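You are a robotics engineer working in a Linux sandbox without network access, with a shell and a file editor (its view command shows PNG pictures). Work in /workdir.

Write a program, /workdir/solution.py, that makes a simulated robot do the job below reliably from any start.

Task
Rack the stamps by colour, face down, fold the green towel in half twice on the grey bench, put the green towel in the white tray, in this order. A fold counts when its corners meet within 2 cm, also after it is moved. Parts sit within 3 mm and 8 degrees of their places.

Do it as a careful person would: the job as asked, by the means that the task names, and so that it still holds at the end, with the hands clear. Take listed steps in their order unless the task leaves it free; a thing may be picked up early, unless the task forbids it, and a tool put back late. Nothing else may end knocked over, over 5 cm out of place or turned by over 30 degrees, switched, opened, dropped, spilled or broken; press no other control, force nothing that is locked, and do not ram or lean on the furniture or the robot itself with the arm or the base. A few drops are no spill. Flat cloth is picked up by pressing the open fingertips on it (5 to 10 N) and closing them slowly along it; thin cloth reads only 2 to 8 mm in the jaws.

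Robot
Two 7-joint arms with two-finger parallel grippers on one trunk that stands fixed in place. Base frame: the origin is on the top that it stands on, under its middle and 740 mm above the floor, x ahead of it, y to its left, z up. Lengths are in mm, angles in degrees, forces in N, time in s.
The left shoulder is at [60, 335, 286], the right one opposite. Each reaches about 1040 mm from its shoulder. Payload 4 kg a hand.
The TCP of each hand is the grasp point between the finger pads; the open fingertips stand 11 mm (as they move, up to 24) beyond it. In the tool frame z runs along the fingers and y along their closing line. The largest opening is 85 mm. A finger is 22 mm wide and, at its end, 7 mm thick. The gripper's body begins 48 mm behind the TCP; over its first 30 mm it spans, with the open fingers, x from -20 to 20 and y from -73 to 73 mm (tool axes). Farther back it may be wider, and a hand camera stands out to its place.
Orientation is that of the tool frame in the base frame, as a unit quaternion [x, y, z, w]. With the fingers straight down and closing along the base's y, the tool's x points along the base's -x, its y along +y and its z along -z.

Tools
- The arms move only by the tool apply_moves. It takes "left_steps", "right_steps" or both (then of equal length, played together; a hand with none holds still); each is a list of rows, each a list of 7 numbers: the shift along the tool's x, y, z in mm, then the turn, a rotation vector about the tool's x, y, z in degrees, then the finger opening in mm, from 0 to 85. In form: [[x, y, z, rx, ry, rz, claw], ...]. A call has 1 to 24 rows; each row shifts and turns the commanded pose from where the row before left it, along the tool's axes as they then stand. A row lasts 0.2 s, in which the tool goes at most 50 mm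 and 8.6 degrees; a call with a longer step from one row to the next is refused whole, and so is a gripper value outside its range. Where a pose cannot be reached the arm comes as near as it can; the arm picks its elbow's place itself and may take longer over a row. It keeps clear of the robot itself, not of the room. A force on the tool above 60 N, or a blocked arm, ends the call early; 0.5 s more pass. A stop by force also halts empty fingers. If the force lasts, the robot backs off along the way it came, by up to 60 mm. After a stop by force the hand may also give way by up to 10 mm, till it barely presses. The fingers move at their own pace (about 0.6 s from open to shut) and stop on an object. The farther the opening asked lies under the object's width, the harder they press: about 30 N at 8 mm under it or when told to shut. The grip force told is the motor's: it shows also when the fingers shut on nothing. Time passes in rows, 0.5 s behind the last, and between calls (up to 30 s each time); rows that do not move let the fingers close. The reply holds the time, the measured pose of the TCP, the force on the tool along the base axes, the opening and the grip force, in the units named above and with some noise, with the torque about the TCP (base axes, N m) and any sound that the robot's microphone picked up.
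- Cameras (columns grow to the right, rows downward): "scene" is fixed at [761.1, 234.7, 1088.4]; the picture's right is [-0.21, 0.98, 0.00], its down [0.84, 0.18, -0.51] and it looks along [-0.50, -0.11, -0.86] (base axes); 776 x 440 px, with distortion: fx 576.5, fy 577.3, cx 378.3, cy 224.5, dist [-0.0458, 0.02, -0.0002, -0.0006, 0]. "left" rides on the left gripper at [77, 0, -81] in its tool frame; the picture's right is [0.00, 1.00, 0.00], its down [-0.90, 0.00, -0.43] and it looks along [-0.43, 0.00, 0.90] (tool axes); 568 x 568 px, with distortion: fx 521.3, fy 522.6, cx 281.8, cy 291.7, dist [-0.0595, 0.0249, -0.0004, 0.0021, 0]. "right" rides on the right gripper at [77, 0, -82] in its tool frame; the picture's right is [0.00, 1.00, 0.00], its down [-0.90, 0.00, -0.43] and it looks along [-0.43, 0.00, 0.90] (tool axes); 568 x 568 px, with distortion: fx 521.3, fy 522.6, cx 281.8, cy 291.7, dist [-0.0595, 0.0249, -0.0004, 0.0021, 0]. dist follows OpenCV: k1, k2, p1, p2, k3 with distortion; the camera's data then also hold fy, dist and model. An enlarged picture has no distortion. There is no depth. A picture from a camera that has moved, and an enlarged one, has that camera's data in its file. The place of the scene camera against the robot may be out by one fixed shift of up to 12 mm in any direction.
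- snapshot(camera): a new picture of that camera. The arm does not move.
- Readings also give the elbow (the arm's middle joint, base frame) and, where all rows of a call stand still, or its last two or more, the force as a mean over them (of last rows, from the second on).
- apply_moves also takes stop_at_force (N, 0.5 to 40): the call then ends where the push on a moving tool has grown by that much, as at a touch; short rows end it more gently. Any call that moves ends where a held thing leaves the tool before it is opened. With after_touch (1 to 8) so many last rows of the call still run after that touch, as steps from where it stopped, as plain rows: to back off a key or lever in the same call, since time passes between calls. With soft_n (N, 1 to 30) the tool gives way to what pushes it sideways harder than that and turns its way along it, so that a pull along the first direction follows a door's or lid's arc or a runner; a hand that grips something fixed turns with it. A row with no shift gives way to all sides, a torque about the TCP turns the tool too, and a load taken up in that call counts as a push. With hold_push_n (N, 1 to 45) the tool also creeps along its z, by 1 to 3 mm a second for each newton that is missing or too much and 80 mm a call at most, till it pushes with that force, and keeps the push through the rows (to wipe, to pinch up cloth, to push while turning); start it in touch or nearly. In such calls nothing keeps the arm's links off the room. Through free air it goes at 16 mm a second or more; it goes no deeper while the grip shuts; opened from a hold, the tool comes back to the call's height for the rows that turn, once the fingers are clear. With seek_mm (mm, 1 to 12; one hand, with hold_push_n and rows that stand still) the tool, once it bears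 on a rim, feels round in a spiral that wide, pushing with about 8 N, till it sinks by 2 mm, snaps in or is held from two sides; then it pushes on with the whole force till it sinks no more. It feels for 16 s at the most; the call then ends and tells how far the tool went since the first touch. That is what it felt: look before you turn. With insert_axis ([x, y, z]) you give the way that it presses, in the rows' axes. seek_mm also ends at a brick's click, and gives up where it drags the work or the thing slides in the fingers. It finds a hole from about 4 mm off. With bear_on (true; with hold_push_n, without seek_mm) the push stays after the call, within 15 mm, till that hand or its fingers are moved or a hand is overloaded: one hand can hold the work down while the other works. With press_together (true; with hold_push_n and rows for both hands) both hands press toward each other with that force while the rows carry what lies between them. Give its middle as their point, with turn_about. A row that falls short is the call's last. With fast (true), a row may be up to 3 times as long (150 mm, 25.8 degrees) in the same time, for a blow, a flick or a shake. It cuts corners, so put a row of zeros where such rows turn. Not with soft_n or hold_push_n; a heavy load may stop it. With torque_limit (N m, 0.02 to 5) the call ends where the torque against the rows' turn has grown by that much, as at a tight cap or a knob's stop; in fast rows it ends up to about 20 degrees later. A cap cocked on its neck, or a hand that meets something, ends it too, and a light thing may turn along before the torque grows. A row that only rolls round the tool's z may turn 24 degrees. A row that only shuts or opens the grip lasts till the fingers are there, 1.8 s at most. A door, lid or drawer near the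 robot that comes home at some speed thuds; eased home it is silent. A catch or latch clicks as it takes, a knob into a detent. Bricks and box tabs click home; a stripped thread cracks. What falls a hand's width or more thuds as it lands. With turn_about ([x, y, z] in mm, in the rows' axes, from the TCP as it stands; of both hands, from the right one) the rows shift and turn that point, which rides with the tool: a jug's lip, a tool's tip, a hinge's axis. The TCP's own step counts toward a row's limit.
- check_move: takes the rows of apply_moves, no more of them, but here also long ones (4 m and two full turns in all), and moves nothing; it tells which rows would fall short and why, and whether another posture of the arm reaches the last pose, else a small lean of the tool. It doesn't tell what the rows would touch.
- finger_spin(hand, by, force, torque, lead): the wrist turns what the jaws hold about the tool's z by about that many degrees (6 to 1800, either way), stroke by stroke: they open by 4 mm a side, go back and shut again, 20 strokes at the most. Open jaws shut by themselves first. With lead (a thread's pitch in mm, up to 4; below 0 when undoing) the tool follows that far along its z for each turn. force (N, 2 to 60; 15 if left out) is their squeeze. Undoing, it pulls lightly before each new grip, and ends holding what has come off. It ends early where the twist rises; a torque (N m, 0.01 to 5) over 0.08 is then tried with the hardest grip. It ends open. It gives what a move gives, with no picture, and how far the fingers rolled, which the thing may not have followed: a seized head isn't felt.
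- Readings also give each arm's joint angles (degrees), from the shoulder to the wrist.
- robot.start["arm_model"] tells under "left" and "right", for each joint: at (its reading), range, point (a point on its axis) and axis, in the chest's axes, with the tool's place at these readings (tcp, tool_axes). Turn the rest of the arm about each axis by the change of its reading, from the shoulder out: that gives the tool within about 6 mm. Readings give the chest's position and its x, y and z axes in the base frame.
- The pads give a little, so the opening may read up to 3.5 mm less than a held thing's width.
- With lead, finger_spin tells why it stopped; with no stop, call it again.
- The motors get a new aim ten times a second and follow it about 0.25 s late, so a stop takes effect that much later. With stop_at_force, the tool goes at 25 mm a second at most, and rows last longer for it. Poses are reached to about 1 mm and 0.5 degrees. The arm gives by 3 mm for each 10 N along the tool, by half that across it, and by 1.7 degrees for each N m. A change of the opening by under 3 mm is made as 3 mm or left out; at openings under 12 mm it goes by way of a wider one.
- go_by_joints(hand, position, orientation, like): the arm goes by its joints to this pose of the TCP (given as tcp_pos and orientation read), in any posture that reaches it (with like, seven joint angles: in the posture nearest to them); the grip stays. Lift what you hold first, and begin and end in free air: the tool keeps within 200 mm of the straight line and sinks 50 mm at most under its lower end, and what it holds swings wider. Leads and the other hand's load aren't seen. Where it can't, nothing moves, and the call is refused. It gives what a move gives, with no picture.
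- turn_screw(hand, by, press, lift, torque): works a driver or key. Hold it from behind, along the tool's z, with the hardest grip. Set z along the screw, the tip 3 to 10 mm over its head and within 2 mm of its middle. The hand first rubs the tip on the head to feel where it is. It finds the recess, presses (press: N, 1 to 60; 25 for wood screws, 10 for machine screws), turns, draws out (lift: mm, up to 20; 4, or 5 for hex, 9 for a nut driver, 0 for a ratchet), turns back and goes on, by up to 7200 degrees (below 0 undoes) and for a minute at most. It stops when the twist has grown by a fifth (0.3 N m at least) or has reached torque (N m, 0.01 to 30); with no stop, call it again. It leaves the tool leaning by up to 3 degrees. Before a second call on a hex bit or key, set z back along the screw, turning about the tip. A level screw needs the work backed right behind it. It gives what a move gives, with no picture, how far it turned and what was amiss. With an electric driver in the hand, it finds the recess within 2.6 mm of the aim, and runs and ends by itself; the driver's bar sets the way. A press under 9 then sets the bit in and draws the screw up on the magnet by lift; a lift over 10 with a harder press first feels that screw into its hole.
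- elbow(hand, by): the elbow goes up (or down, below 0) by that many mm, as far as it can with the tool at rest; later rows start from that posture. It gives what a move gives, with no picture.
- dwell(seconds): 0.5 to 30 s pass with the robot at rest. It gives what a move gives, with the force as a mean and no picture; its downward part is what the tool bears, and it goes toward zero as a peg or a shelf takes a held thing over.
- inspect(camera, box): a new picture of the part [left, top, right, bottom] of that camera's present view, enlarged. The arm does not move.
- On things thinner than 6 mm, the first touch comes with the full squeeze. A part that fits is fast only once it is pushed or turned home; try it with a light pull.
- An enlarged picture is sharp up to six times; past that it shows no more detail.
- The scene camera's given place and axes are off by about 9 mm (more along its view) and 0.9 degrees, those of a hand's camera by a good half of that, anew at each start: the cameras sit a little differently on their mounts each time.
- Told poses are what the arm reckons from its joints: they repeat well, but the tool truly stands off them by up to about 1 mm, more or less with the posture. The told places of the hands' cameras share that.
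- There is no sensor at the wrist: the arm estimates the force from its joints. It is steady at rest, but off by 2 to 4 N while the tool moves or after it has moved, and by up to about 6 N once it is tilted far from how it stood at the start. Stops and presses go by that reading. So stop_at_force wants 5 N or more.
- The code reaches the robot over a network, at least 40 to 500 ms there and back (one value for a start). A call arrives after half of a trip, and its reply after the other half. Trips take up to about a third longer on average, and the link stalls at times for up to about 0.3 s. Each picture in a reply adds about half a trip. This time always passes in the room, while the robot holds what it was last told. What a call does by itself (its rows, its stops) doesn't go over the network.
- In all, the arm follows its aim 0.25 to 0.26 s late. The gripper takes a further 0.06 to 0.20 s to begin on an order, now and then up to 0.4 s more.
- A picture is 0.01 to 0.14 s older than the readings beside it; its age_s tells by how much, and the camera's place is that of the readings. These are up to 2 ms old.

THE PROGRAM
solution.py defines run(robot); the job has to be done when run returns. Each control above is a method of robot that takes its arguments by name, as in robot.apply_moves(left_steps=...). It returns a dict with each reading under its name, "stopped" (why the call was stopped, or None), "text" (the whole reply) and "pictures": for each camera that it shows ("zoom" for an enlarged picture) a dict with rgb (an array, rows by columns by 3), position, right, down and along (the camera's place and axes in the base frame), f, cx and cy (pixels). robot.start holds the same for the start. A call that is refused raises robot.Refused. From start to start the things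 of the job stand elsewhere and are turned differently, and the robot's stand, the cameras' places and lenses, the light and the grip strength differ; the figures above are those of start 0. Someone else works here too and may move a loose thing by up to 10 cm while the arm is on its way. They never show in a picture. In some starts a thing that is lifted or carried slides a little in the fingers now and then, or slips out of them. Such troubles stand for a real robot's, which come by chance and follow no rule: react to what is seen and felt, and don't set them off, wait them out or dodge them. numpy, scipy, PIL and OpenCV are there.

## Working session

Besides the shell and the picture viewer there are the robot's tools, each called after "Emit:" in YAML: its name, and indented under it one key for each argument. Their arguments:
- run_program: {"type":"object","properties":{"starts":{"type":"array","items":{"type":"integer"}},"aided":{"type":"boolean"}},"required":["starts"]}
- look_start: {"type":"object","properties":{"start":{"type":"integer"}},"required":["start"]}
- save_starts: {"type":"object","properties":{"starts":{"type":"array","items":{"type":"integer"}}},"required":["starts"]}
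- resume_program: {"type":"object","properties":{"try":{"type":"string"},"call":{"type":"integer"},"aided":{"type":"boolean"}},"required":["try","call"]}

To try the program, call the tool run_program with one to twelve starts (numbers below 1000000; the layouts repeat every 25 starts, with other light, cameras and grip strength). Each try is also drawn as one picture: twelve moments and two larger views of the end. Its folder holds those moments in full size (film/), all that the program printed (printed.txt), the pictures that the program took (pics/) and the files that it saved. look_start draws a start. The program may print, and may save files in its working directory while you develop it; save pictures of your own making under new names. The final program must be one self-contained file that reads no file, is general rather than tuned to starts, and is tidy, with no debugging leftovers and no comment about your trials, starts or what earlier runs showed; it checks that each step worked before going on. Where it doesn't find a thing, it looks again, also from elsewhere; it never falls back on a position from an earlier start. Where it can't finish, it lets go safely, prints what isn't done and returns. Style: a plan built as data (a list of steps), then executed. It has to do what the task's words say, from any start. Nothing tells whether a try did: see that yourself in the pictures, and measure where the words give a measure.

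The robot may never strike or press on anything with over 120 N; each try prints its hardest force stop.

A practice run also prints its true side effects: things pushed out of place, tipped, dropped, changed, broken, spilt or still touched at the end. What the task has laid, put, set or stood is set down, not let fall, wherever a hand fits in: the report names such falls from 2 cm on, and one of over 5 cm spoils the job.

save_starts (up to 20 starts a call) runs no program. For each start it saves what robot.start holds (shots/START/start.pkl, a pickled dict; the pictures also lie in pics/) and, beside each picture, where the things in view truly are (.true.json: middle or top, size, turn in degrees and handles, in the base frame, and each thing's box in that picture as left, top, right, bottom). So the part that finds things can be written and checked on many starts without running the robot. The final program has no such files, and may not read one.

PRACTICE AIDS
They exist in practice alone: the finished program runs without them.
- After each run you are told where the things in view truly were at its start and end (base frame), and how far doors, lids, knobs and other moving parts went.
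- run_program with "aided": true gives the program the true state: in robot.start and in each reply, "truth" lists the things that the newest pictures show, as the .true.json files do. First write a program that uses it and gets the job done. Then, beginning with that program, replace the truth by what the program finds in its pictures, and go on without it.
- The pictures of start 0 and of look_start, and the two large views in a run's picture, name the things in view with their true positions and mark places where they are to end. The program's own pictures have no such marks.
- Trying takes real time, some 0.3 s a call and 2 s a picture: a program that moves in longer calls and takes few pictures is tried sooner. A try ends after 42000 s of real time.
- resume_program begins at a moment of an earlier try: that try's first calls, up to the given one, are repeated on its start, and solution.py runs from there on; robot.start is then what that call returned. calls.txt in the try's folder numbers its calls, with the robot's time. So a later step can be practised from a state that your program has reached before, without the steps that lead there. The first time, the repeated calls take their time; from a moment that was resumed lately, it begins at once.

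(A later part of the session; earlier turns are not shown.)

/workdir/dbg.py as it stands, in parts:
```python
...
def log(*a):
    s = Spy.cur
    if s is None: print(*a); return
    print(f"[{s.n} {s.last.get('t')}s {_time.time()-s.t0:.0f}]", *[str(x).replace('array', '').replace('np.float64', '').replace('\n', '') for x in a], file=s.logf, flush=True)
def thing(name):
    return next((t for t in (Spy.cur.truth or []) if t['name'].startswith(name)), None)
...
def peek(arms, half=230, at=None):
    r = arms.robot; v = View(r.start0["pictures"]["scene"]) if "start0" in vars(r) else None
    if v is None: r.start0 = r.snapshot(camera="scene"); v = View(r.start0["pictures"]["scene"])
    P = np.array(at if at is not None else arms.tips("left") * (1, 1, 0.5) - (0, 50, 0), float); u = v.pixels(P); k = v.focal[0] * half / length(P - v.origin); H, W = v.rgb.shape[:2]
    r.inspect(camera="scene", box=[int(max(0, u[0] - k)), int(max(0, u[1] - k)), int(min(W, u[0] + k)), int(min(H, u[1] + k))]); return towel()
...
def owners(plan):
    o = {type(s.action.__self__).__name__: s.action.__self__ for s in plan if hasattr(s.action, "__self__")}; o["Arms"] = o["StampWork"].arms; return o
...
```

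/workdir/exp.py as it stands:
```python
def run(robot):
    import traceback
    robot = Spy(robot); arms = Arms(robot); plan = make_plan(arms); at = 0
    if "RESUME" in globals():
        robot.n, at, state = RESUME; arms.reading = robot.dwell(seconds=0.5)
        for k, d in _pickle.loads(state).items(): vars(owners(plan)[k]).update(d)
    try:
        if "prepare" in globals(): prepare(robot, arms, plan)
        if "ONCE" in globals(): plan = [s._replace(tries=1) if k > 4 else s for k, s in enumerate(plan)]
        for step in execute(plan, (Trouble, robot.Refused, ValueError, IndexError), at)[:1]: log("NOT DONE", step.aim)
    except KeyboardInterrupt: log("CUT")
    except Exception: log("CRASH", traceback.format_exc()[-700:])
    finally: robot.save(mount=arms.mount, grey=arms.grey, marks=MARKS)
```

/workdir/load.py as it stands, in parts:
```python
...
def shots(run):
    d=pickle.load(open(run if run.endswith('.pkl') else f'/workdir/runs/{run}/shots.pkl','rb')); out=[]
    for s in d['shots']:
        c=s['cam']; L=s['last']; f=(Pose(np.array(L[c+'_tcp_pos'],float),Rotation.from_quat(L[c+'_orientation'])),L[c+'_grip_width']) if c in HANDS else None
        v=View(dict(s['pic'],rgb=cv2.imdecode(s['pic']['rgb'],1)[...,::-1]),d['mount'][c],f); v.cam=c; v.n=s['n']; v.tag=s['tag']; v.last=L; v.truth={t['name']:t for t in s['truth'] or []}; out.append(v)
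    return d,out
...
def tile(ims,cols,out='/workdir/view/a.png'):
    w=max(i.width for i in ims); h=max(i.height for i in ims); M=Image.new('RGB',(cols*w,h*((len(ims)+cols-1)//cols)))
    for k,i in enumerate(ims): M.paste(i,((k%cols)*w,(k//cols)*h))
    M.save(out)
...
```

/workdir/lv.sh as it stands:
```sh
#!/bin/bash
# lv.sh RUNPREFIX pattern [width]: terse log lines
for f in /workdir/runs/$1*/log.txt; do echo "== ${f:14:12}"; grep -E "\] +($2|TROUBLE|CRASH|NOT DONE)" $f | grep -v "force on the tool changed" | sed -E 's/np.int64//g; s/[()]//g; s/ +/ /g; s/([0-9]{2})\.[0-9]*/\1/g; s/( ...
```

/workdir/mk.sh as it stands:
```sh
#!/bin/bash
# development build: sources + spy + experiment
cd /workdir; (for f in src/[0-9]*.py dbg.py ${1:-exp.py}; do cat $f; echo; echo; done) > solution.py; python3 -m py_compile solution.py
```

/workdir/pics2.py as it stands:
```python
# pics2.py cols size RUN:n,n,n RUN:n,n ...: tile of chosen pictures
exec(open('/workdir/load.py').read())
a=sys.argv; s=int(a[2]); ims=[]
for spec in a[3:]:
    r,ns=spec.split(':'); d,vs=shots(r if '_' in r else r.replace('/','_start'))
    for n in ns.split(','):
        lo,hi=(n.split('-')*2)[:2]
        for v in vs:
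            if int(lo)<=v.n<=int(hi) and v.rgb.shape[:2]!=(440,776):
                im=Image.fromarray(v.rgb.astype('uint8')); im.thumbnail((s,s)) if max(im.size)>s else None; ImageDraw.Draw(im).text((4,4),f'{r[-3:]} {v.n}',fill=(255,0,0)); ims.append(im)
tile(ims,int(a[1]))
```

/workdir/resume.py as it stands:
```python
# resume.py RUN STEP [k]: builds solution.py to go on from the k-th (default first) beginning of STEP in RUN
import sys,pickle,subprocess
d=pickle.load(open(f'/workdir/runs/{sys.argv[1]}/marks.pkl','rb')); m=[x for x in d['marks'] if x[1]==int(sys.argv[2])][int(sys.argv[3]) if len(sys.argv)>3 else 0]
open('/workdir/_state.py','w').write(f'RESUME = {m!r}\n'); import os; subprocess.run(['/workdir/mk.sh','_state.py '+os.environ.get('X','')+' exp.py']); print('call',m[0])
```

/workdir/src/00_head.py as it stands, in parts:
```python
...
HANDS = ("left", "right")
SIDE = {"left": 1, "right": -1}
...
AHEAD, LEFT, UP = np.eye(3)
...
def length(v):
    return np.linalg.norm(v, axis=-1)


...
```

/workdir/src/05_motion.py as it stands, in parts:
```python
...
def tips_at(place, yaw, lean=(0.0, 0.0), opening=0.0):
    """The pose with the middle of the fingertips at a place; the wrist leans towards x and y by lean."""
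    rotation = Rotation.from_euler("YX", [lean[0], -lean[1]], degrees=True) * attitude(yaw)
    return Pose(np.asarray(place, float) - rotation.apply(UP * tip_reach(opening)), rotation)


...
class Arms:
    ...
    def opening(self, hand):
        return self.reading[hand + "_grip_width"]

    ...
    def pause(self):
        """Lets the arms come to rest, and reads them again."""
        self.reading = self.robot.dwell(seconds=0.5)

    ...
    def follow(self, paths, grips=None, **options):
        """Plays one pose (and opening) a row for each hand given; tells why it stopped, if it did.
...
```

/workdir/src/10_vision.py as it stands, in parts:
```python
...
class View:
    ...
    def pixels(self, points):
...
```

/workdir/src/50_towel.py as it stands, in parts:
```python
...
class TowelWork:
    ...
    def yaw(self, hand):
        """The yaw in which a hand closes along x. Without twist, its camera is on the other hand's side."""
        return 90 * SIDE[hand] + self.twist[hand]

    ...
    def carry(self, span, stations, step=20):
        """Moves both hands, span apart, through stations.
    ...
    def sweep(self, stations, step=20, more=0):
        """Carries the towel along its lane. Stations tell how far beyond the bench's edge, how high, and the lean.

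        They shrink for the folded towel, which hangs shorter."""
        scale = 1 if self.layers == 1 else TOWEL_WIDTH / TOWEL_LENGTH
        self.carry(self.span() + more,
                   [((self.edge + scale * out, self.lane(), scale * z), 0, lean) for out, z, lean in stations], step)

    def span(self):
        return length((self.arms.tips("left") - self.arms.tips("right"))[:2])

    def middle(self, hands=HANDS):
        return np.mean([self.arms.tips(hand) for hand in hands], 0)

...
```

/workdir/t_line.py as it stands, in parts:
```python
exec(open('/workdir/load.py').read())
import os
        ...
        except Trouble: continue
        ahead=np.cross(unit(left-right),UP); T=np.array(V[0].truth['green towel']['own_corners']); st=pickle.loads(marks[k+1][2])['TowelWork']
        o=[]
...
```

```bash
cd /workdir && python3 pics2.py 4 420 071/351:356-358,389-391,429-431,463-465,505-507,540-560; sed -n '/349 /,/363 /p' runs/071_start351/log.txt | cut -c1-250 | head; grep -c . runs/071_start351/log.txt
```

```text
[349 528.3s 634] stretched 361 430.8090434972425 [ 0.6 -2.4  1. ] [ 0.9  3.5 -3. ]
[349 528.3s 634] hold [2.0, 2.4]
[355 539.8s 678] hold [2.0, 2.4]
[358 541.0s 687] TROUBLE take the towel by a short side no free corner of the towel is to be seen
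[358 541.0s 687] keep left None ['left', 'right']
[363 549.5s 716] STEP 5 take the towel by a corner
314
```

View /workdir/view/a.png

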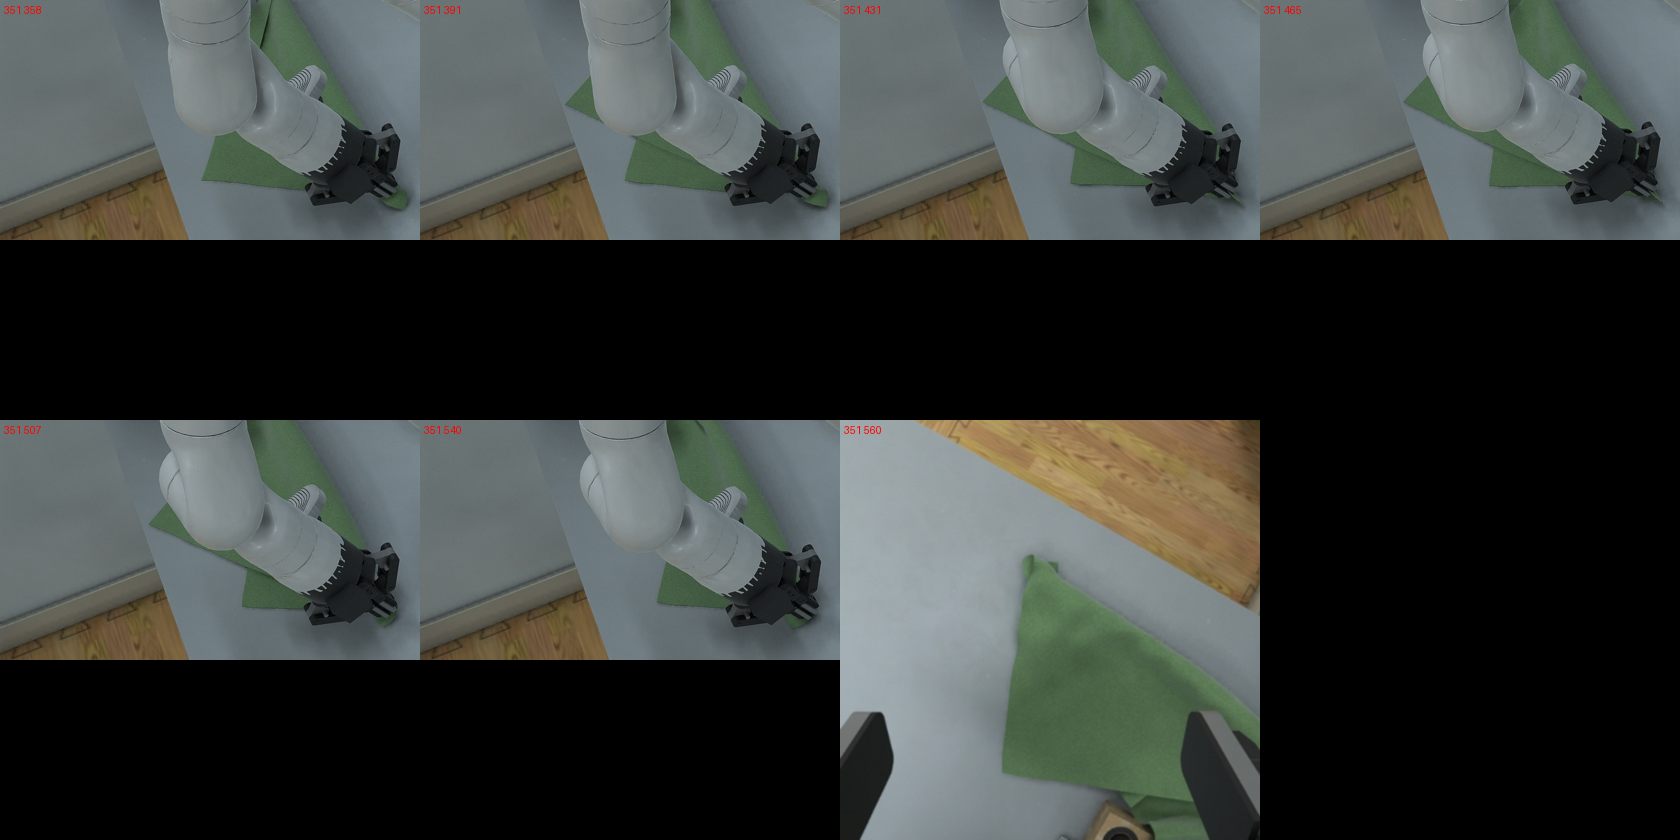

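```bash
cd /workdir && cat > t_scene.py <<'E'
import glob,json,numpy as np,re
seen={}
for f in sorted(glob.glob('runs/*/pics/*scene.json')+glob.glob('shots/*/pics/*scene.json')):
    m=re.search(r'start(\d+)|shots/(\d+)',f); k=int(m.group(1) or m.group(2))
    if k not in seen:
        d=json.load(open(f)); seen[k]=(np.round(d['position']).astype(int).tolist(),np.round(d['along'],2).tolist(),round(d['f']))
P=np.array([v[0] for v in seen.values()]); print(len(P)); az=np.degrees(np.arctan2(P[:,1]-150,P[:,0]-200)); print(np.histogram(az,np.arange(-180,181,15))[0])
for k,a in zip(seen,az):
    if abs(a)>25: print(k,seen[k],round(a))
E
python3 t_scene.py
```

```text
88
[ 0  0  0  0  0  0  0  0  0  0  1  7 30 36  7  1  2  4  0  0  0  0  0  0]
304 ([972, 527, 761], [-0.71, -0.33, -0.63], 532) 26
306 ([908, 494, 1355], [-0.49, -0.22, -0.84], 576) 26
310 ([866, 506, 920], [-0.6, -0.29, -0.75], 545) 28
314 ([432, 1077, 748], [-0.24, -0.75, -0.61], 575) 76
319 ([795, 773, 820], [-0.58, -0.48, -0.66], 548) 46
321 ([1206, 791, 899], [-0.72, -0.41, -0.56], 576) 33
322 ([1072, 868, 1034], [-0.63, -0.45, -0.64], 576) 39
333 ([1321, 872, 1398], [-0.62, -0.37, -0.69], 576) 33
339 ([1480, 823, 1240], [-0.7, -0.35, -0.62], 576) 28
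340 ([996, 537, 735], [-0.73, -0.34, -0.6], 534) 26
343 ([451, 983, 866], [-0.29, -0.66, -0.69], 537) 73
344 ([869, 549, 1394], [-0.47, -0.25, -0.85], 576) 31
351 ([357, 870, 1001], [-0.26, -0.5, -0.82], 576) 78
354 ([934, 528, 814], [-0.67, -0.32, -0.67], 535) 27
356 ([808, -189, 990], [-0.48, 0.23, -0.85], 516) -29
366 ([538, 956, 828], [-0.36, -0.65, -0.67], 576) 67
367 ([941, 648, 725], [-0.7, -0.41, -0.59], 531) 34
10 ([1235, 708, 1554], [-0.57, -0.28, -0.77], 576) 28
12 ([870, 586, 855], [-0.63, -0.36, -0.69], 536) 33
15 ([918, 490, 856], [-0.65, -0.29, -0.7], 539) 25
16 ([1234, 661, 1580], [-0.56, -0.26, -0.79], 576) 26
17 ([1202, 730, 943], [-0.71, -0.38, -0.6], 576) 30
18 ([387, 971, 919], [-0.23, -0.65, -0.73], 522) 77
22 ([921, 499, 872], [-0.64, -0.29, -0.71], 546) 26
5 ([1275, 711, 1514], [-0.59, -0.29, -0.75], 576) 28
6 ([1195, 636, 1014], [-0.69, -0.32, -0.65], 576) 26
8 ([398, 1021, 840], [-0.23, -0.7, -0.68], 531) 77
```

```bash
cd /workdir && ./lv.sh 071_start392 'STEP (5|12)|pinch|shut|kite|triangle|hem|keep|ends|face|laid' 150 | sed -E 's/ shut \[.*\] / shut /' | cut -c1-140
```

```text
== 071_start392
281 STEP 5 take the towel by a corner
293 pinch right [130 43 0.] 87 120 278 0 T[[318,251,1],[208,225,1],[61,228,9],[128,68,1]]
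296 shut 8.0
310 kite [274 82 0.] 382 106 14 T[[122,-4,1],[275,84,1],[214,-159,48],[331,-292,51]]
314 pinch left [275 82 0.] -104 107 75 0 T[[122,-4,1],[275,84,1],[214,-159,48],[331,-292,51]]
317 shut 2.4
337 triangle left [424 174 0.] 239 T[[426,175,1],[199,300,1],[210,41,1],[239,-162,6]]
341 pinch right [426 175 0.] -162 90 18 0 T[[426,175,1],[196,293,1],[210,41,1],[239,-162,6]]
344 shut 6.4
353 hem [2.1,[367,-40],[247,137],18,[86,96]] T[[165,-71,183],[167,197,142],[299,155,3],[410,-21,1]]
353 TROUBLE spread the towel the towel does not lie flat
353 keep left left ['left','right']
358 STEP 5 take the towel by a corner
365 kite [259 32 0.] 435 94 8.9 T[[198,268,1],[290,466,113],[182,164,1],[260,30,1]]
368 pinch right [260 30 0.] 74 91 251 0 T[[198,268,1],[290,466,113],[182,164,1],[260,30,1]]
371 shut 1.2
374 TROUBLE take the towel by a short side stopped in row 6 right hand: the held thing left the tool; the commanded pose is now the measured
383 STEP 5 take the towel by a corner
390 pinch right [231 50 0.] 21 101 206 0 T[[299,69,20],[306,-115,1],[280,16,1],[437,72,1]]
393 shut 4.0
406 kite [214 -49 0.] 276 99 28 T[[217,-47,16],[292,-247,16],[310,-305,1],[236,-51,4]]
410 pinch left [217 -43 0.] -63 81 80 10 T[[217,-47,16],[292,-247,16],[310,-305,1],[236,-51,4]]
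413 shut 3.6
426 kite [304 174 0.] 298 101 31 T[[309,451,142],[152,318,4],[194,243,20],[312,454,146]]
429 pinch right [308 169 0.] 113 90 293 0 T[[309,451,142],[152,318,4],[194,243,20],[312,454,146]]
432 shut 6.4
449 kite [201 33 0.] 349 58 62 T[[202,35,10],[214,-182,4],[246,-262,64],[350,-33,28]]
453 pinch left [202 38 0.] -77 49 103 0 T[[202,35,10],[214,-182,4],[246,-262,64],[350,-33,28]]
456 shut 6.8
473 kite [239 117 0.] 356 128 74 T[[308,465,146],[232,257,4],[351,166,7],[92,221,1]]
476 pinch right [236 105 0.] 67 110 242 0 T[[308,465,146],[232,257,4],[351,166,7],[92,221,1]]
479 shut 6.8
497 kite [299 62 0.] 359 54 50 T[[299,64,12],[300,-101,27],[298,-306,16],[238,-23,1]]
501 pinch left [299 68 0.] -87 44 88 0 T[[299,64,12],[300,-101,27],[298,-306,16],[238,-23,1]]
504 shut 6.4
511 TROUBLE take the opposite corner the towel does not hang open
511 keep left None ['left']
511 STEP 5 take the towel by a corner
518 kite [275 73 0.] 395 106 52 T[[309,463,151],[234,244,15],[343,106,1],[205,194,1]]
521 pinch right [276 70 0.] 65 107 244 0 T[[309,463,151],[234,244,15],[343,106,1],[205,194,1]]
524 shut 12
539 TROUBLE take the towel by a short side no free corner of the towel is to be seen
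539 keep right None ['right']
543 STEP 5 take the towel by a corner
557 kite [311 103 0.] 399 69 59 T[[313,103,15],[180,29,1],[372,-276,101],[204,-195,32]]
562 pinch left [315 108 0.] -113 66 68 0 T[[313,103,15],[180,29,1],[372,-276,101],[204,-195,32]]
565 shut 26
585 triangle left [434 188 0.] 242 T[[217,301,35],[436,191,1],[295,-176,1],[336,-43,1]]
590 pinch right [435 190 0.] -152 100 24 0 T[[214,305,27],[436,191,1],[292,-171,1],[334,-39,1]]
593 shut 5.6
601 pinch right [434 209 0.] -149 88 27 0 T[[214,305,27],[435,210,1],[312,-162,1],[337,-34,1]]
604 shut 5.6
613 hem [0.6,[310,-104],[264,195],20,[99,95]] T[[173,196,191],[160,-47,183],[363,-78,8],[316,211,2]]
624 hem [0.4,[364,-78],[314,210],12,[94,94]] T[[287,198,4],[262,-53,18],[364,-78,8],[317,212,2]]
651 face [[1.,-1.1,1.6],2.0,[-1.3,-0.2,1.4],2.0]
660 TROUBLE lay half of the towel down a corner of the towel is rolled up
673 hem [0.5,[346,-59],[350,232],15,[109,92]] T[[354,233,1],[337,-54,6],[295,-78,2],[293,217,5]]
694 face [[-1.2,0.6,5.9],2.4,[-0.2,-1.4,1.4],2.8]
703 TROUBLE lay half of the towel down a corner of the towel is rolled up
713 hem [0.2,[347,-99],[359,196],4,[96,92]] T[[309,206,2],[290,-73,14],[348,-98,6],[362,196,2]]
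728 face [[-0.1,-1.,0.7],2.0,[-2.6,-0.2,1.2],2.0]
737 ends {[337,232],[335,-60]} 292 T[[339,232,1],[323,-54,6],[274,-76,108],[273,217,114]]
737 TROUBLE lay half of the towel down a corner of the towel is rolled up
745 hem [0.4,[333,-58],[336,231],14,[105,99]] T[[339,232,1],[323,-54,6],[275,-77,1],[281,219,9]]
745 TROUBLE find the towel's flat side the towel does not come smooth
750 STEP 5 take the towel by a corner
763 pinch right [156 -81 0.] 51 99 258 -10 T[[339,232,1],[323,-54,6],[275,-77,1],[281,219,9]]
766 shut 12
777 kite [136 -24 0.] 327 86 42 T[[141,-21,11],[239,-218,11],[273,-314,1],[260,-27,1]]
781 pinch left [138 -18 0.] -13 91 129 0 T[[141,-21,11],[239,-218,11],[273,-314,1],[260,-27,1]]
784 shut 2.4
797 kite [284 22 0.] 443 98 8.5 T[[309,454,153],[207,264,10],[285,23,5],[186,170,1]]
800 pinch right [283 21 0.] 81 97 263 0 T[[310,453,153],[207,264,10],[285,23,5],[186,170,1]]
803 shut 2.4
823 triangle right [441 4. 0.] 260 T[[189,299,13],[402,131,4],[232,-165,33],[442,6,6]]
827 pinch left [443 6. 0.] 171 90 349 0 T[[189,299,13],[402,131,4],[232,-167,27],[442,6,6]]
830 shut 0.0
837 pinch left [446 -5. 0.] 169 80 351 0 T[[232,307,13],[406,128,5],[232,-167,27],[445,-5,5]]
840 shut 6.8
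851 hem [0.8,[286,-96],[321,206],25,[119,84]] T[[373,223,6],[337,-65,7],[172,-65,191],[179,209,194]]
863 hem [0.5,[347,-69],[372,220],15,[107,93]] T[[373,223,6],[337,-65,7],[291,-56,3],[296,199,4]]
882 face [[-1.7,-0.8,4.5],2.4,[-0.3,-1.9,0.5],2.8]
891 TROUBLE lay half of the towel down a corner of the towel is rolled up
902 hem [0.2,[353,-88],[349,206],3,[89,90]] T[[307,204,5],[292,-76,10],[354,-89,5],[352,207,1]]
917 face [[-0.2,0.2,0.4],2.0,[-1.,-0.7,1.1],1.6]
926 ends {[337,229],[333,-63]} 293 T[[338,228,1],[320,-57,7],[273,-76,110],[274,219,114]]
926 STEP 12 fold the towel in half
932 laid T[[339,230,1],[335,-58,4],[362,-56,19],[337,238,1]]
963 face [[-3.4,-1.7,8.7],3.6,[-2.1,-3.1,3.1],2.8]
971 ends {[367,131],[373,-63]} 194 T[[369,129,8],[316,105,81],[316,132,90],[368,131,1]]
976 laid T[[370,129,2],[367,107,13],[369,133,24],[368,132,1]]
1004 face [[-3.,-0.9,8. ],8.0,[-1.7,-2.6,5.8],4.8]
```

```bash
cd /workdir && ./lv.sh 071_start363 'STEP (5|12)|pinch|shut|hem|keep|ends|face|laid' 150 | sed -E 's/ shut \[.*\] / shut /' | cut -c1-130 | head -75
```

```text
== 071_start363
289 STEP 5 take the towel by a corner
300 pinch right [120 15 0.] 52 111 231 -10 T[[291,185,1],[193,156,1],[12,123,1],[120,16,1]]
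303 shut 8.4
320 pinch left [228 26 0.] -123 112 129 0 T[[205,-64,1],[201,19,9],[271,-316,1],[305,-294,122]]
323 shut 8.0
339 pinch right [281 69 0.] 74 116 259 0 T[[160,398,1],[309,459,143],[226,146,1],[317,86,4]]
342 shut 2.8
368 pinch right [388 207 0.] -158 90 23 10 T[[387,206,8],[215,301,23],[394,-16,1],[240,-134,1]]
371 shut 3.6
377 TROUBLE spread the towel the left hand did not get to [185 157 195]
377 keep left left ['left','right']
382 STEP 5 take the towel by a corner
392 pinch right [308 77 0.] 152 109 333 0 T[[167,396,3],[302,462,144],[220,154,1],[308,76,1]]
395 shut 7.2
416 TROUBLE take the towel by a short side the towel's short side does not lie free
423 STEP 5 take the towel by a corner
440 pinch right [341 -2. 0.] 166 99 345 0 T[[317,183,10],[265,278,17],[341,-3,1],[239,-143,7]]
443 shut 2.4
461 pinch left [252 17 0.] -97 80 75 0 T[[188,-97,21],[252,14,9],[305,-301,136],[253,-144,21]]
464 shut 2.4
480 pinch right [310 37 0.] 100 91 283 0 T[[252,280,7],[310,449,147],[183,172,1],[307,44,17]]
483 shut 2.0
508 pinch left [445 15 0.] 174 100 355 0 T[[430,142,8],[189,289,25],[446,15,1],[232,-163,25]]
511 shut 2.4
521 hem [0.4,[379,-112],[382,181],13,[112,100]] T[[389,-70,15],[386,222,8],[165,204,171],[170,-72,187]]
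529 hem [0.4,[389,-74],[386,224],6,[94,93]] T[[389,-70,15],[387,222,8],[268,209,14],[256,-67,22]]
542 face [[-0.7,-2.5,-1.5],1.6,[-0.7,-0.4,2.9],1.6]
551 ends {[354,216],[339,-76]} 293 T[[276,-75,113],[276,219,113],[355,216,1],[322,-69,13]]
551 TROUBLE lay half of the towel down a corner of the towel is rolled up
559 hem [0.4,[338,-72],[354,215],12,[98,98]] T[[290,-74,11],[288,221,4],[354,216,1],[322,-70,11]]
593 face [[-1.4,-2.9,-1.4],2.8,[-1.1,0.2,2.3],10]
602 TROUBLE lay half of the towel down a corner of the towel is rolled up
612 hem [0.2,[327,-101],[346,194],1,[90,94]] T[[327,-99,10],[346,194,3],[282,216,1],[285,-70,22]]
627 face [[-0.6,-2.7,0.6],2.0,[-1.4,-0.9,5.2],2.0]
636 ends {[348,222],[331,-70]} 293 T[[276,-77,114],[276,220,114],[349,222,1],[315,-63,14]]
636 TROUBLE lay half of the towel down a corner of the towel is rolled up
644 hem [0.4,[331,-66],[350,220],12,[100,100]] T[[284,-74,11],[285,221,3],[349,222,1],[315,-64,11]]
644 TROUBLE find the towel's flat side the towel does not come smooth
649 STEP 5 take the towel by a corner
661 pinch right [332 -68 0.] 134 92 314 0 T[[284,-74,11],[285,221,3],[349,222,1],[315,-64,11]]
664 shut 6.8
683 pinch left [366 24 0.] -168 96 12 0 T[[119,-64,10],[367,24,1],[266,-84,1],[308,-271,143]]
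686 shut 2.0
703 pinch right [332 62 0.] 135 56 309 0 T[[198,266,1],[300,467,142],[112,214,9],[315,77,32]]
706 shut 5.6
730 pinch left [422 0. 0.] 170 105 349 0 T[[404,113,18],[182,289,20],[423,0,1],[246,-155,44]]
733 shut 2.4
745 hem [0.4,[333,-171],[405,119],13,[107,92]] T[[345,-128,16],[406,161,2],[167,216,187],[187,-55,202]]
757 hem [0.3,[347,-130],[406,159],6,[98,93]] T[[346,-128,16],[406,161,2],[311,200,1],[311,-45,29]]
772 face [[-0.4,-2.5,0.9],2.0,[-1.7,-1.7,2.2],1.6]
781 ends {[361,219],[337,-72]} 292 T[[277,-73,110],[276,220,107],[361,219,2],[323,-64,18]]
781 TROUBLE lay half of the towel down a corner of the towel is rolled up
789 hem [0.5,[336,-69],[360,219],15,[100,89]] T[[284,-73,16],[286,221,3],[361,219,2],[325,-65,16]]
816 face [[-1.2,-2.1,0.9],2.0,[-0.8,-1.5,0.8],12]
818 TROUBLE take the towel's flat side the fingers missed the towel's edge,or rolled it up
829 hem [0.6,[456,-65],[454,211],12,[122,91]] T[[419,-80,12],[393,212,3],[461,215,-14],[461,-69,-8]]
840 hem [0.5,[412,-71],[410,217],16,[99,94]] T[[361,-82,9],[335,212,6],[412,216,1],[399,-70,16]]
856 face [[-2.1,-3.,0.6],3.6,[-2.1,-1.6,4.3],4.0]
865 TROUBLE lay half of the towel down a corner of the towel is rolled up
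878 hem [0.1,[330,-111],[348,182],2,[95,96]] T[[331,-111,9],[348,184,1],[296,206,11],[290,-74,15]]
893 face [[-0.8,-2.5,-2.4],1.6,[-1.2,-1.2,0.3],1.6]
902 ends {[353,218],[326,-74]} 294 T[[275,-77,112],[275,218,112],[352,217,7],[313,-67,18]]
902 TROUBLE lay half of the towel down a corner of the towel is rolled up
910 hem [0.4,[326,-73],[354,216],12,[99,87]] T[[282,-77,8],[283,219,5],[352,217,7],[313,-69,15]]
910 TROUBLE find the towel's flat side the towel does not come smooth
914 STEP 5 take the towel by a corner
927 pinch right [355 217 0.] -140 85 16 0 T[[282,-77,8],[283,219,5],[352,217,7],[313,-69,15]]
930 shut 2.4
948 pinch left [300 144 0.] -106 100 74 0 T[[299,145,1],[173,-22,1],[308,-292,135],[221,-111,37]]
951 shut 6.4
976 pinch right [445 151 0.] -167 93 14 0 T[[213,301,17],[444,150,3],[226,-175,13],[410,27,2]]
979 shut 0.0
986 pinch right [443 162 0.] -159 84 12 0 T[[213,301,17],[443,162,1],[260,-173,7],[411,29,2]]
989 shut 6.0
```

```bash
cd /workdir && cat > t_corner.py <<'E'
exec(open('/workdir/load.py').read())
# t_corner.py size RUN:n:corner ...  crops round a true corner
ims=[];S=int(sys.argv[1])
for spec in sys.argv[2:]:
    r,ns,c=spec.split(':'); d,vs=shots(r.replace('/','_start'))
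    for n in ns.split(','):
        for v in vs:
            if v.n==int(n):
                P=np.array(v.truth['green towel']['own_corners'][int(c)]); u=v.pixels(P); k=v.focal[0]*55/length(P-v.origin)
                im=Image.fromarray(v.rgb.astype('uint8')).transform((S,S),Image.EXTENT,(u[0]-k,u[1]-k,u[0]+k,u[1]+k),Image.BICUBIC)
                a=np.asarray(im).astype(float); a=(a-20)*1.5; im=Image.fromarray(a.clip(0,255).astype('uint8'))
                dr=ImageDraw.Draw(im); dr.ellipse([S/2-3,S/2-3,S/2+3,S/2+3],outline=(255,0,0)); dr.text((4,4),f'{r[-3:]} {n} {P}',fill=(255,0,0)); ims.append(im)
tile(ims,4)
E
python3 t_corner.py 400 071/363:551,559,636,661,781,789:3 071/392:660,673,737,745:1 070/342:577,585:3
```

```text
(no output)
```

View /workdir/view/a.png

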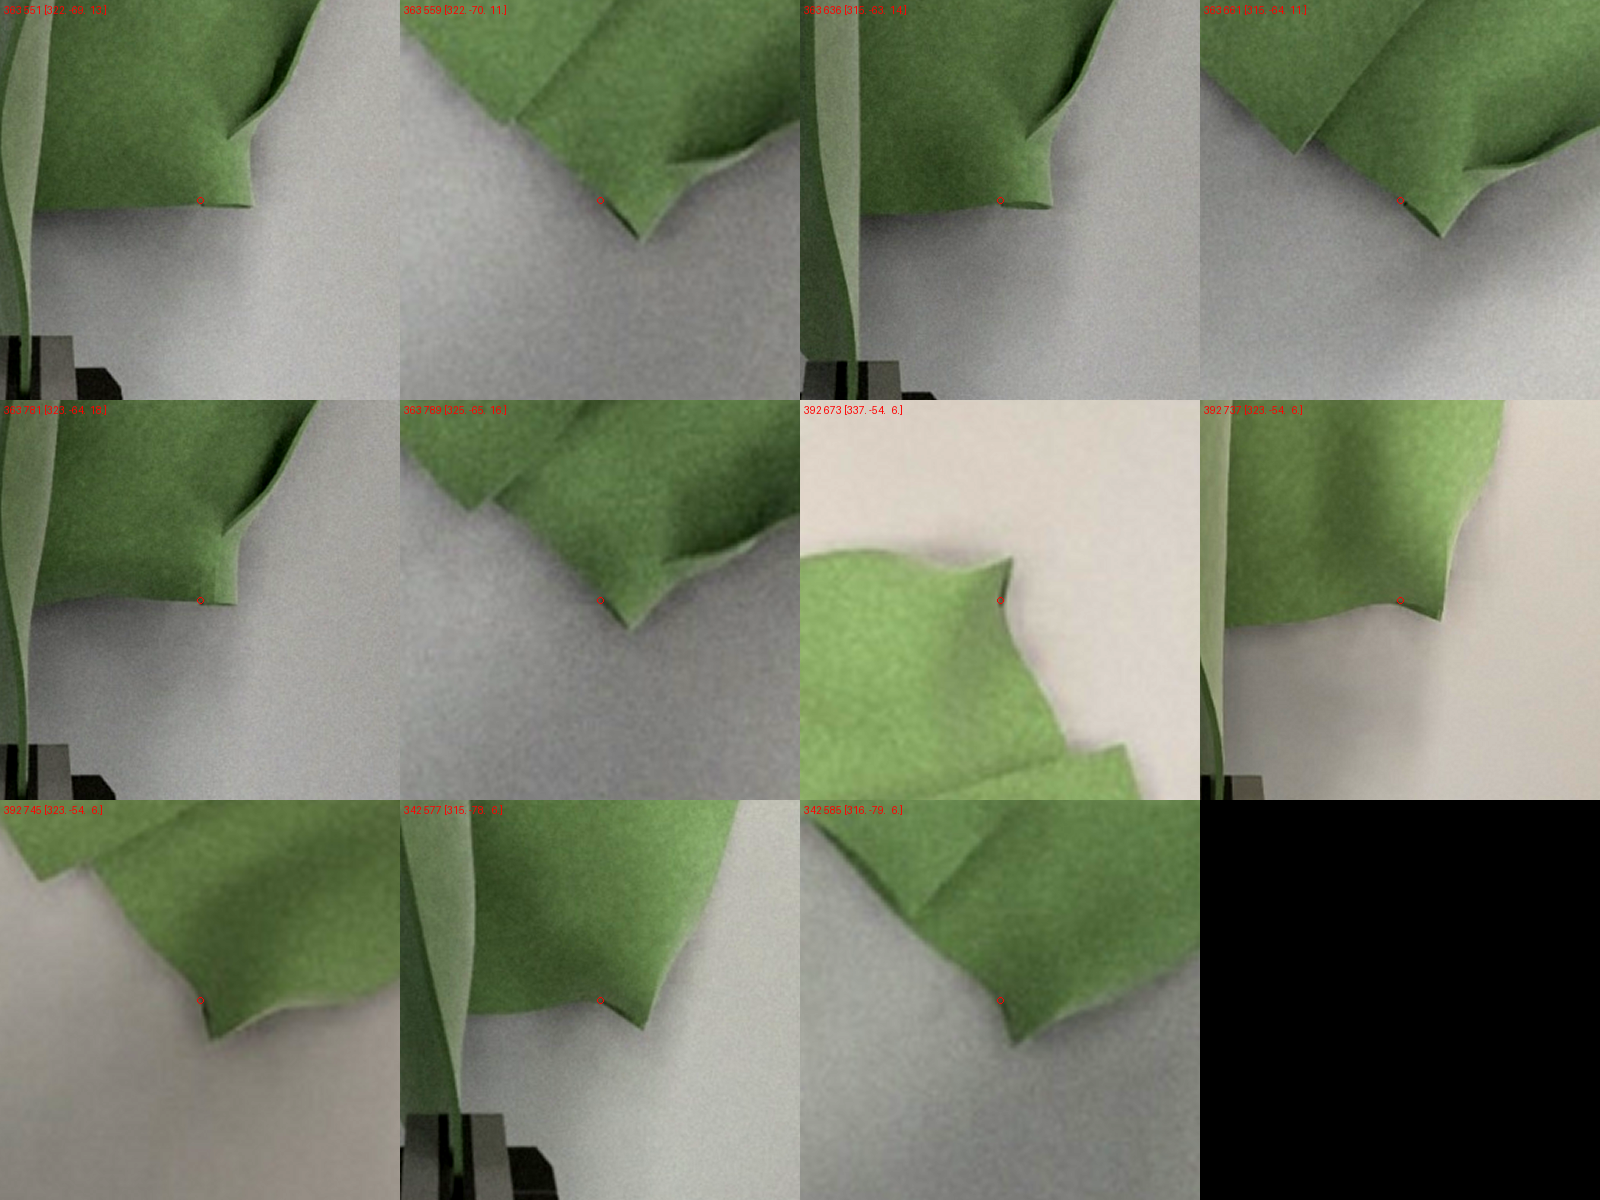

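```bash
cd /workdir && cat > t_skew.py <<'E'
import glob,re,sys,json,numpy as np,collections
num=lambda s:[float(x) for x in re.findall(r'-?\d+\.?\d*',s.replace('int64',''))]
R=collections.defaultdict(list)
for f in sorted(sum((glob.glob(f'/workdir/runs/{p}*/log.txt') for p in sys.argv[1:]),[])):
    prev=0;cur=None
    for l in open(f):
        if '] pinch' in l and 'T[[' in l:
            T=np.array(json.loads(l.split('T')[-1])); v=num(l.split('pinch')[1].split('T')[0]); d=np.linalg.norm(T-v[:3],axis=1)
            if len(v)<7: continue
            sk=abs((v[5]-v[3])%360-180)
            cur=(d.argmin()%2,0 if sk<13 else 25 if sk<36 else 45, 'again' if prev else 'first') if d.min()<6 else None
        if ']   shut' in l:
            o=num(l)[-1]; prev=o<1
            if cur: R[cur].append(o)
            cur=None
for k in sorted(R):
    o=np.array(R[k]); print('floppy' if k[0] else 'stiff ',k[1:],len(o),'none %d thin %d mid %d thick %d'%((o<1).sum(),((o>=1)&(o<3)).sum(),((o>=3)&(o<5)).sum(),(o>=5).sum()))
E
python3 t_skew.py 05 06 07
```

```text
stiff  (0, 'again') 2 none 1 thin 0 mid 0 thick 1
stiff  (0, 'first') 153 none 1 thin 101 mid 28 thick 23
stiff  (25, 'first') 3 none 0 thin 2 mid 0 thick 1
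stiff  (45, 'first') 1 none 0 thin 0 mid 1 thick 0
floppy (0, 'again') 62 none 0 thin 34 mid 16 thick 12
floppy (0, 'first') 165 none 64 thin 64 mid 13 thick 24
floppy (25, 'again') 2 none 0 thin 1 mid 1 thick 0
floppy (25, 'first') 10 none 0 thin 7 mid 0 thick 3
floppy (45, 'again') 1 none 0 thin 0 mid 0 thick 1
floppy (45, 'first') 3 none 0 thin 0 mid 0 thick 3
```

```bash
cd /workdir && ls -d runs/05[7-9]* runs/060*; cut -c1-230 runs/060_start193/log.txt | tail -40; awk '/^def prepare/,/^def run/' runs/060_start193/solution.py
```

```text
runs/057_start193
runs/058_start193
runs/059_start193
runs/060_start193
[620 1164.2s 11] hem [(0.5862068965517241), ([350., -91.,   0.]), ([323., 199.,   0.]), np.int64(17), [94.60679113200153, 116.56253384141468]] T[[350,-92,1],[315,191,5],[250,204,5],[253,-93,7]]
[628 1184.9s 24]   [ease] left 4 5 [296. 177.  26.] [ 25.  32.   0. 141. -62.   8. -56.]
[629 1186.8s 26]   press [((4.2), (3.0)), ((3.6), (2.2))]
[630 1191.7s 42]   pressed [((4.3), (9.4)), ((3.1), (11.0))]
[635 1197.1s 50] slid {'left': ([456.  , 167.11,   0.  ]), 'right': ([ 460. , -116.3,    0. ])} T[[461,-116,-4],[441,170,5],[377,184,4],[365,-112,7]]
[636 1199.6s 53]   press [((4.8), (5.4)), ((3.9), (3.1))]
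[637 1202.2s 60]   pressed [((4.3), (9.4)), ((3.3), (11.0))]
[642 1207.5s 68] slid {'left': ([466. , 170.3,   0. ]), 'right': ([ 460.  , -115.99,    0.  ])} T[[462,-115,-13],[453,171,4],[388,185,4],[371,-112,7]]
[647 1217.2s 88] face [(([-2.3,  0. ,  0.1]), 2.8), (([-0.3, -0.7,  0.2]), 7.1)]
[647 1217.2s 88]   [ease] left 2 3 [482. 104.  19.] [  15.  101.    0.    0.  -33.  138. -122.]
[647 1217.2s 88]   [ease] right 2 3 [ 482. -104.   19.] [  15.  101.    0.    0.  -33.  138. -122.]
[648 1219.3s 98] hold [2.5, 7.1]
[650 1220.6s 106] see T[[479,-109,17],[467,164,-1],[402,183,4],[385,-112,7]]
[651 1222.7s 112]   [ease] left 0 5 [475. 108.  19.] [  15.   86.    0.   31.  -23.  118. -110.]
[654 1225.8s 127] see 3.1 [-0.2 -2.4 -1.5] T[[478,-109,17],[457,176,5],[394,187,4],[386,-111,7]]
[654 1225.8s 127]   [ease] left 0 5 [464. 127.  20.] [  14.   82.    0.   40.  -21.  114. -106.]
[657 1229.5s 142] see 3.1 [ 0.8 -4.1  2.3] T[[478,-109,17],[452,182,9],[392,187,4],[386,-111,7]]
[660 1233.1s 157] see 3.1 [-1.1 -7.7  0.9] T[[478,-108,17],[439,187,13],[386,187,4],[387,-109,7]]
[663 1236.8s 172] see 4.0 [ -1.3 -14.7   2.2] T[[477,-105,17],[437,195,15],[382,191,5],[391,-105,7]]
[666 1240.4s 185] see 2.8 [ 0.  -2.5  2.6] T[[478,-109,17],[459,169,-3],[392,188,4],[388,-109,7]]
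[667 1243.8s 193]   [ease] left 3 4 [476. 204.  28.] [   7.   81.    0.   41.  -16.  116. -101.]
[667 1243.8s 193]   [ease] right 3 4 [ 502. -104.   25.] [  15.   98.    0.    0.  -29.  135. -120.]
[668 1244.9s 196] [456.1 204.3  21.2] [1.0, 80.2, -17.4, 47.8, -2.6, 109.4, -107.5] 
[668 1244.9s 196] CRASH                      ~~~~~~~^^^^^^^^^^^^^^^^^^^  File "solution.py", line 1816, in prepare    t.comb("left"); arms.look("left"); log("see", towel()); t.find_hem()    ~~~~~~^^^^^^^^  File "solution.py", line
def prepare(robot, arms, plan):
    t = owners(plan)["TowelWork"]; t.find_side()
    t.comb("left"); arms.look("left"); log("see", towel()); t.find_hem()
    raise KeyboardInterrupt


def run(robot):
```

```bash
cd /workdir; cat > x2.py <<'E'
def see(arms, k=3, half=45):
    peek(arms, 300, (380, 70, 200)); P = np.array(thing("green towel")["own_corners"][k]); log("see", peek(arms, half, P))
def prepare(robot, arms, plan):
    t = owners(plan)["TowelWork"]; span = t.span()
    t.sweep([(-50, 470, 10)], 30); arms.pause(); arms.pause(); see(arms)
    for turn in (-50, 40):
        t.carry(span, [((390, 60, 470), turn, 10)], 30); arms.pause(); arms.pause(); see(arms)
    t.carry(span - 8, [((400, 70, 470), 0, 10)], 30)
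    for shift, lean in ((np.array([60, 0, 0.]), 10), (np.array([0, 0, 70.]), 0), (np.array([45, 0, 50.]), 0)):
        mid = t.middle()
        def pose(hand, s): return tips_at(mid + s * shift + SIDE[hand] * (span - 8) / 2 * LEFT, t.yaw(hand), (10 - s * lean, 0))
        r = arms.follow({hand: [pose(hand, s) for s in (1, -1, 1, -1, 1, -1, 1, -1, 0)] for hand in HANDS}, fast=True)
        log("shaken", r, arms.opening("left"), arms.opening("right")); peek(arms, 300, (380, 70, 250)); arms.pause(); arms.pause(); see(arms)
    raise KeyboardInterrupt
E
X="x2.py" python3 resume.py 071_start363 11
```

```text
call 544
```

Emit:
resume_program:
  try: "071_start363"
  call: 544
  aided: true

```text
start 363: the program ran to its end; ended at 984 s after 2 calls; force stops 0; side effects: clay towel is still touched; picture: runs/072_start363/film.png
truly, at the start (base frame, mm): red clay stamp middle [337.0, -38.0, 25.0], turned -29.0 degrees; orange clay stamp middle [75.0, -256.0, 25.0], turned -54.0 degrees; yellow clay stamp middle [268.0, -307.0, 25.0], turned 21.0 degrees; green clay stamp middle [229.0, -112.0, 25.0], turned -45.0 degrees; blue clay stamp middle [226.0, -226.0, 25.0], turned 64.0 degrees; purple clay stamp middle [323.0, -157.0, 25.0], turned 66.0 degrees; pink clay stamp middle [367.0, -250.0, 25.0], turned 57.0 degrees; white clay stamp middle [240.0, -163.0, 25.0], turned 125.0 degrees; black clay stamp middle [240.0, 18.0, 25.0], turned -5.0 degrees; green towel middle [179.0, 123.0, 20.0], its own corners [[291.0, 185.0, 1.0], [193.0, 156.0, 1.0], [12.0, 123.0, 1.0], [120.0, 16.0, 1.0]], 27% lying open; towel tray top [250.0, 510.0, 4.0], turned 90.0 degrees
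truly, at the end (base frame, mm): red clay stamp middle [96.0, -214.0, 33.0], turned -74.0 degrees; orange clay stamp middle [96.0, -170.0, 33.0], turned 64.0 degrees; yellow clay stamp middle [95.0, -127.0, 33.0], turned 21.0 degrees; green clay stamp middle [141.0, -214.0, 33.0], turned 59.0 degrees; blue clay stamp middle [140.0, -169.0, 33.0], turned 79.0 degrees; purple clay stamp middle [141.0, -126.0, 33.0], turned 52.0 degrees; pink clay stamp middle [184.0, -213.0, 33.0], turned 12.0 degrees; white clay stamp middle [184.0, -169.0, 33.0], turned 125.0 degrees; black clay stamp middle [184.0, -125.0, 33.0], turned 85.0 degrees; green towel middle [403.0, 77.0, 273.0], its own corners [[398.0, -77.0, 467.0], [400.0, 218.0, 477.0], [395.0, 228.0, 86.0], [385.0, -52.0, 108.0]], 9% lying open; towel tray top [250.0, 510.0, 4.0], turned 90.0 degrees
```

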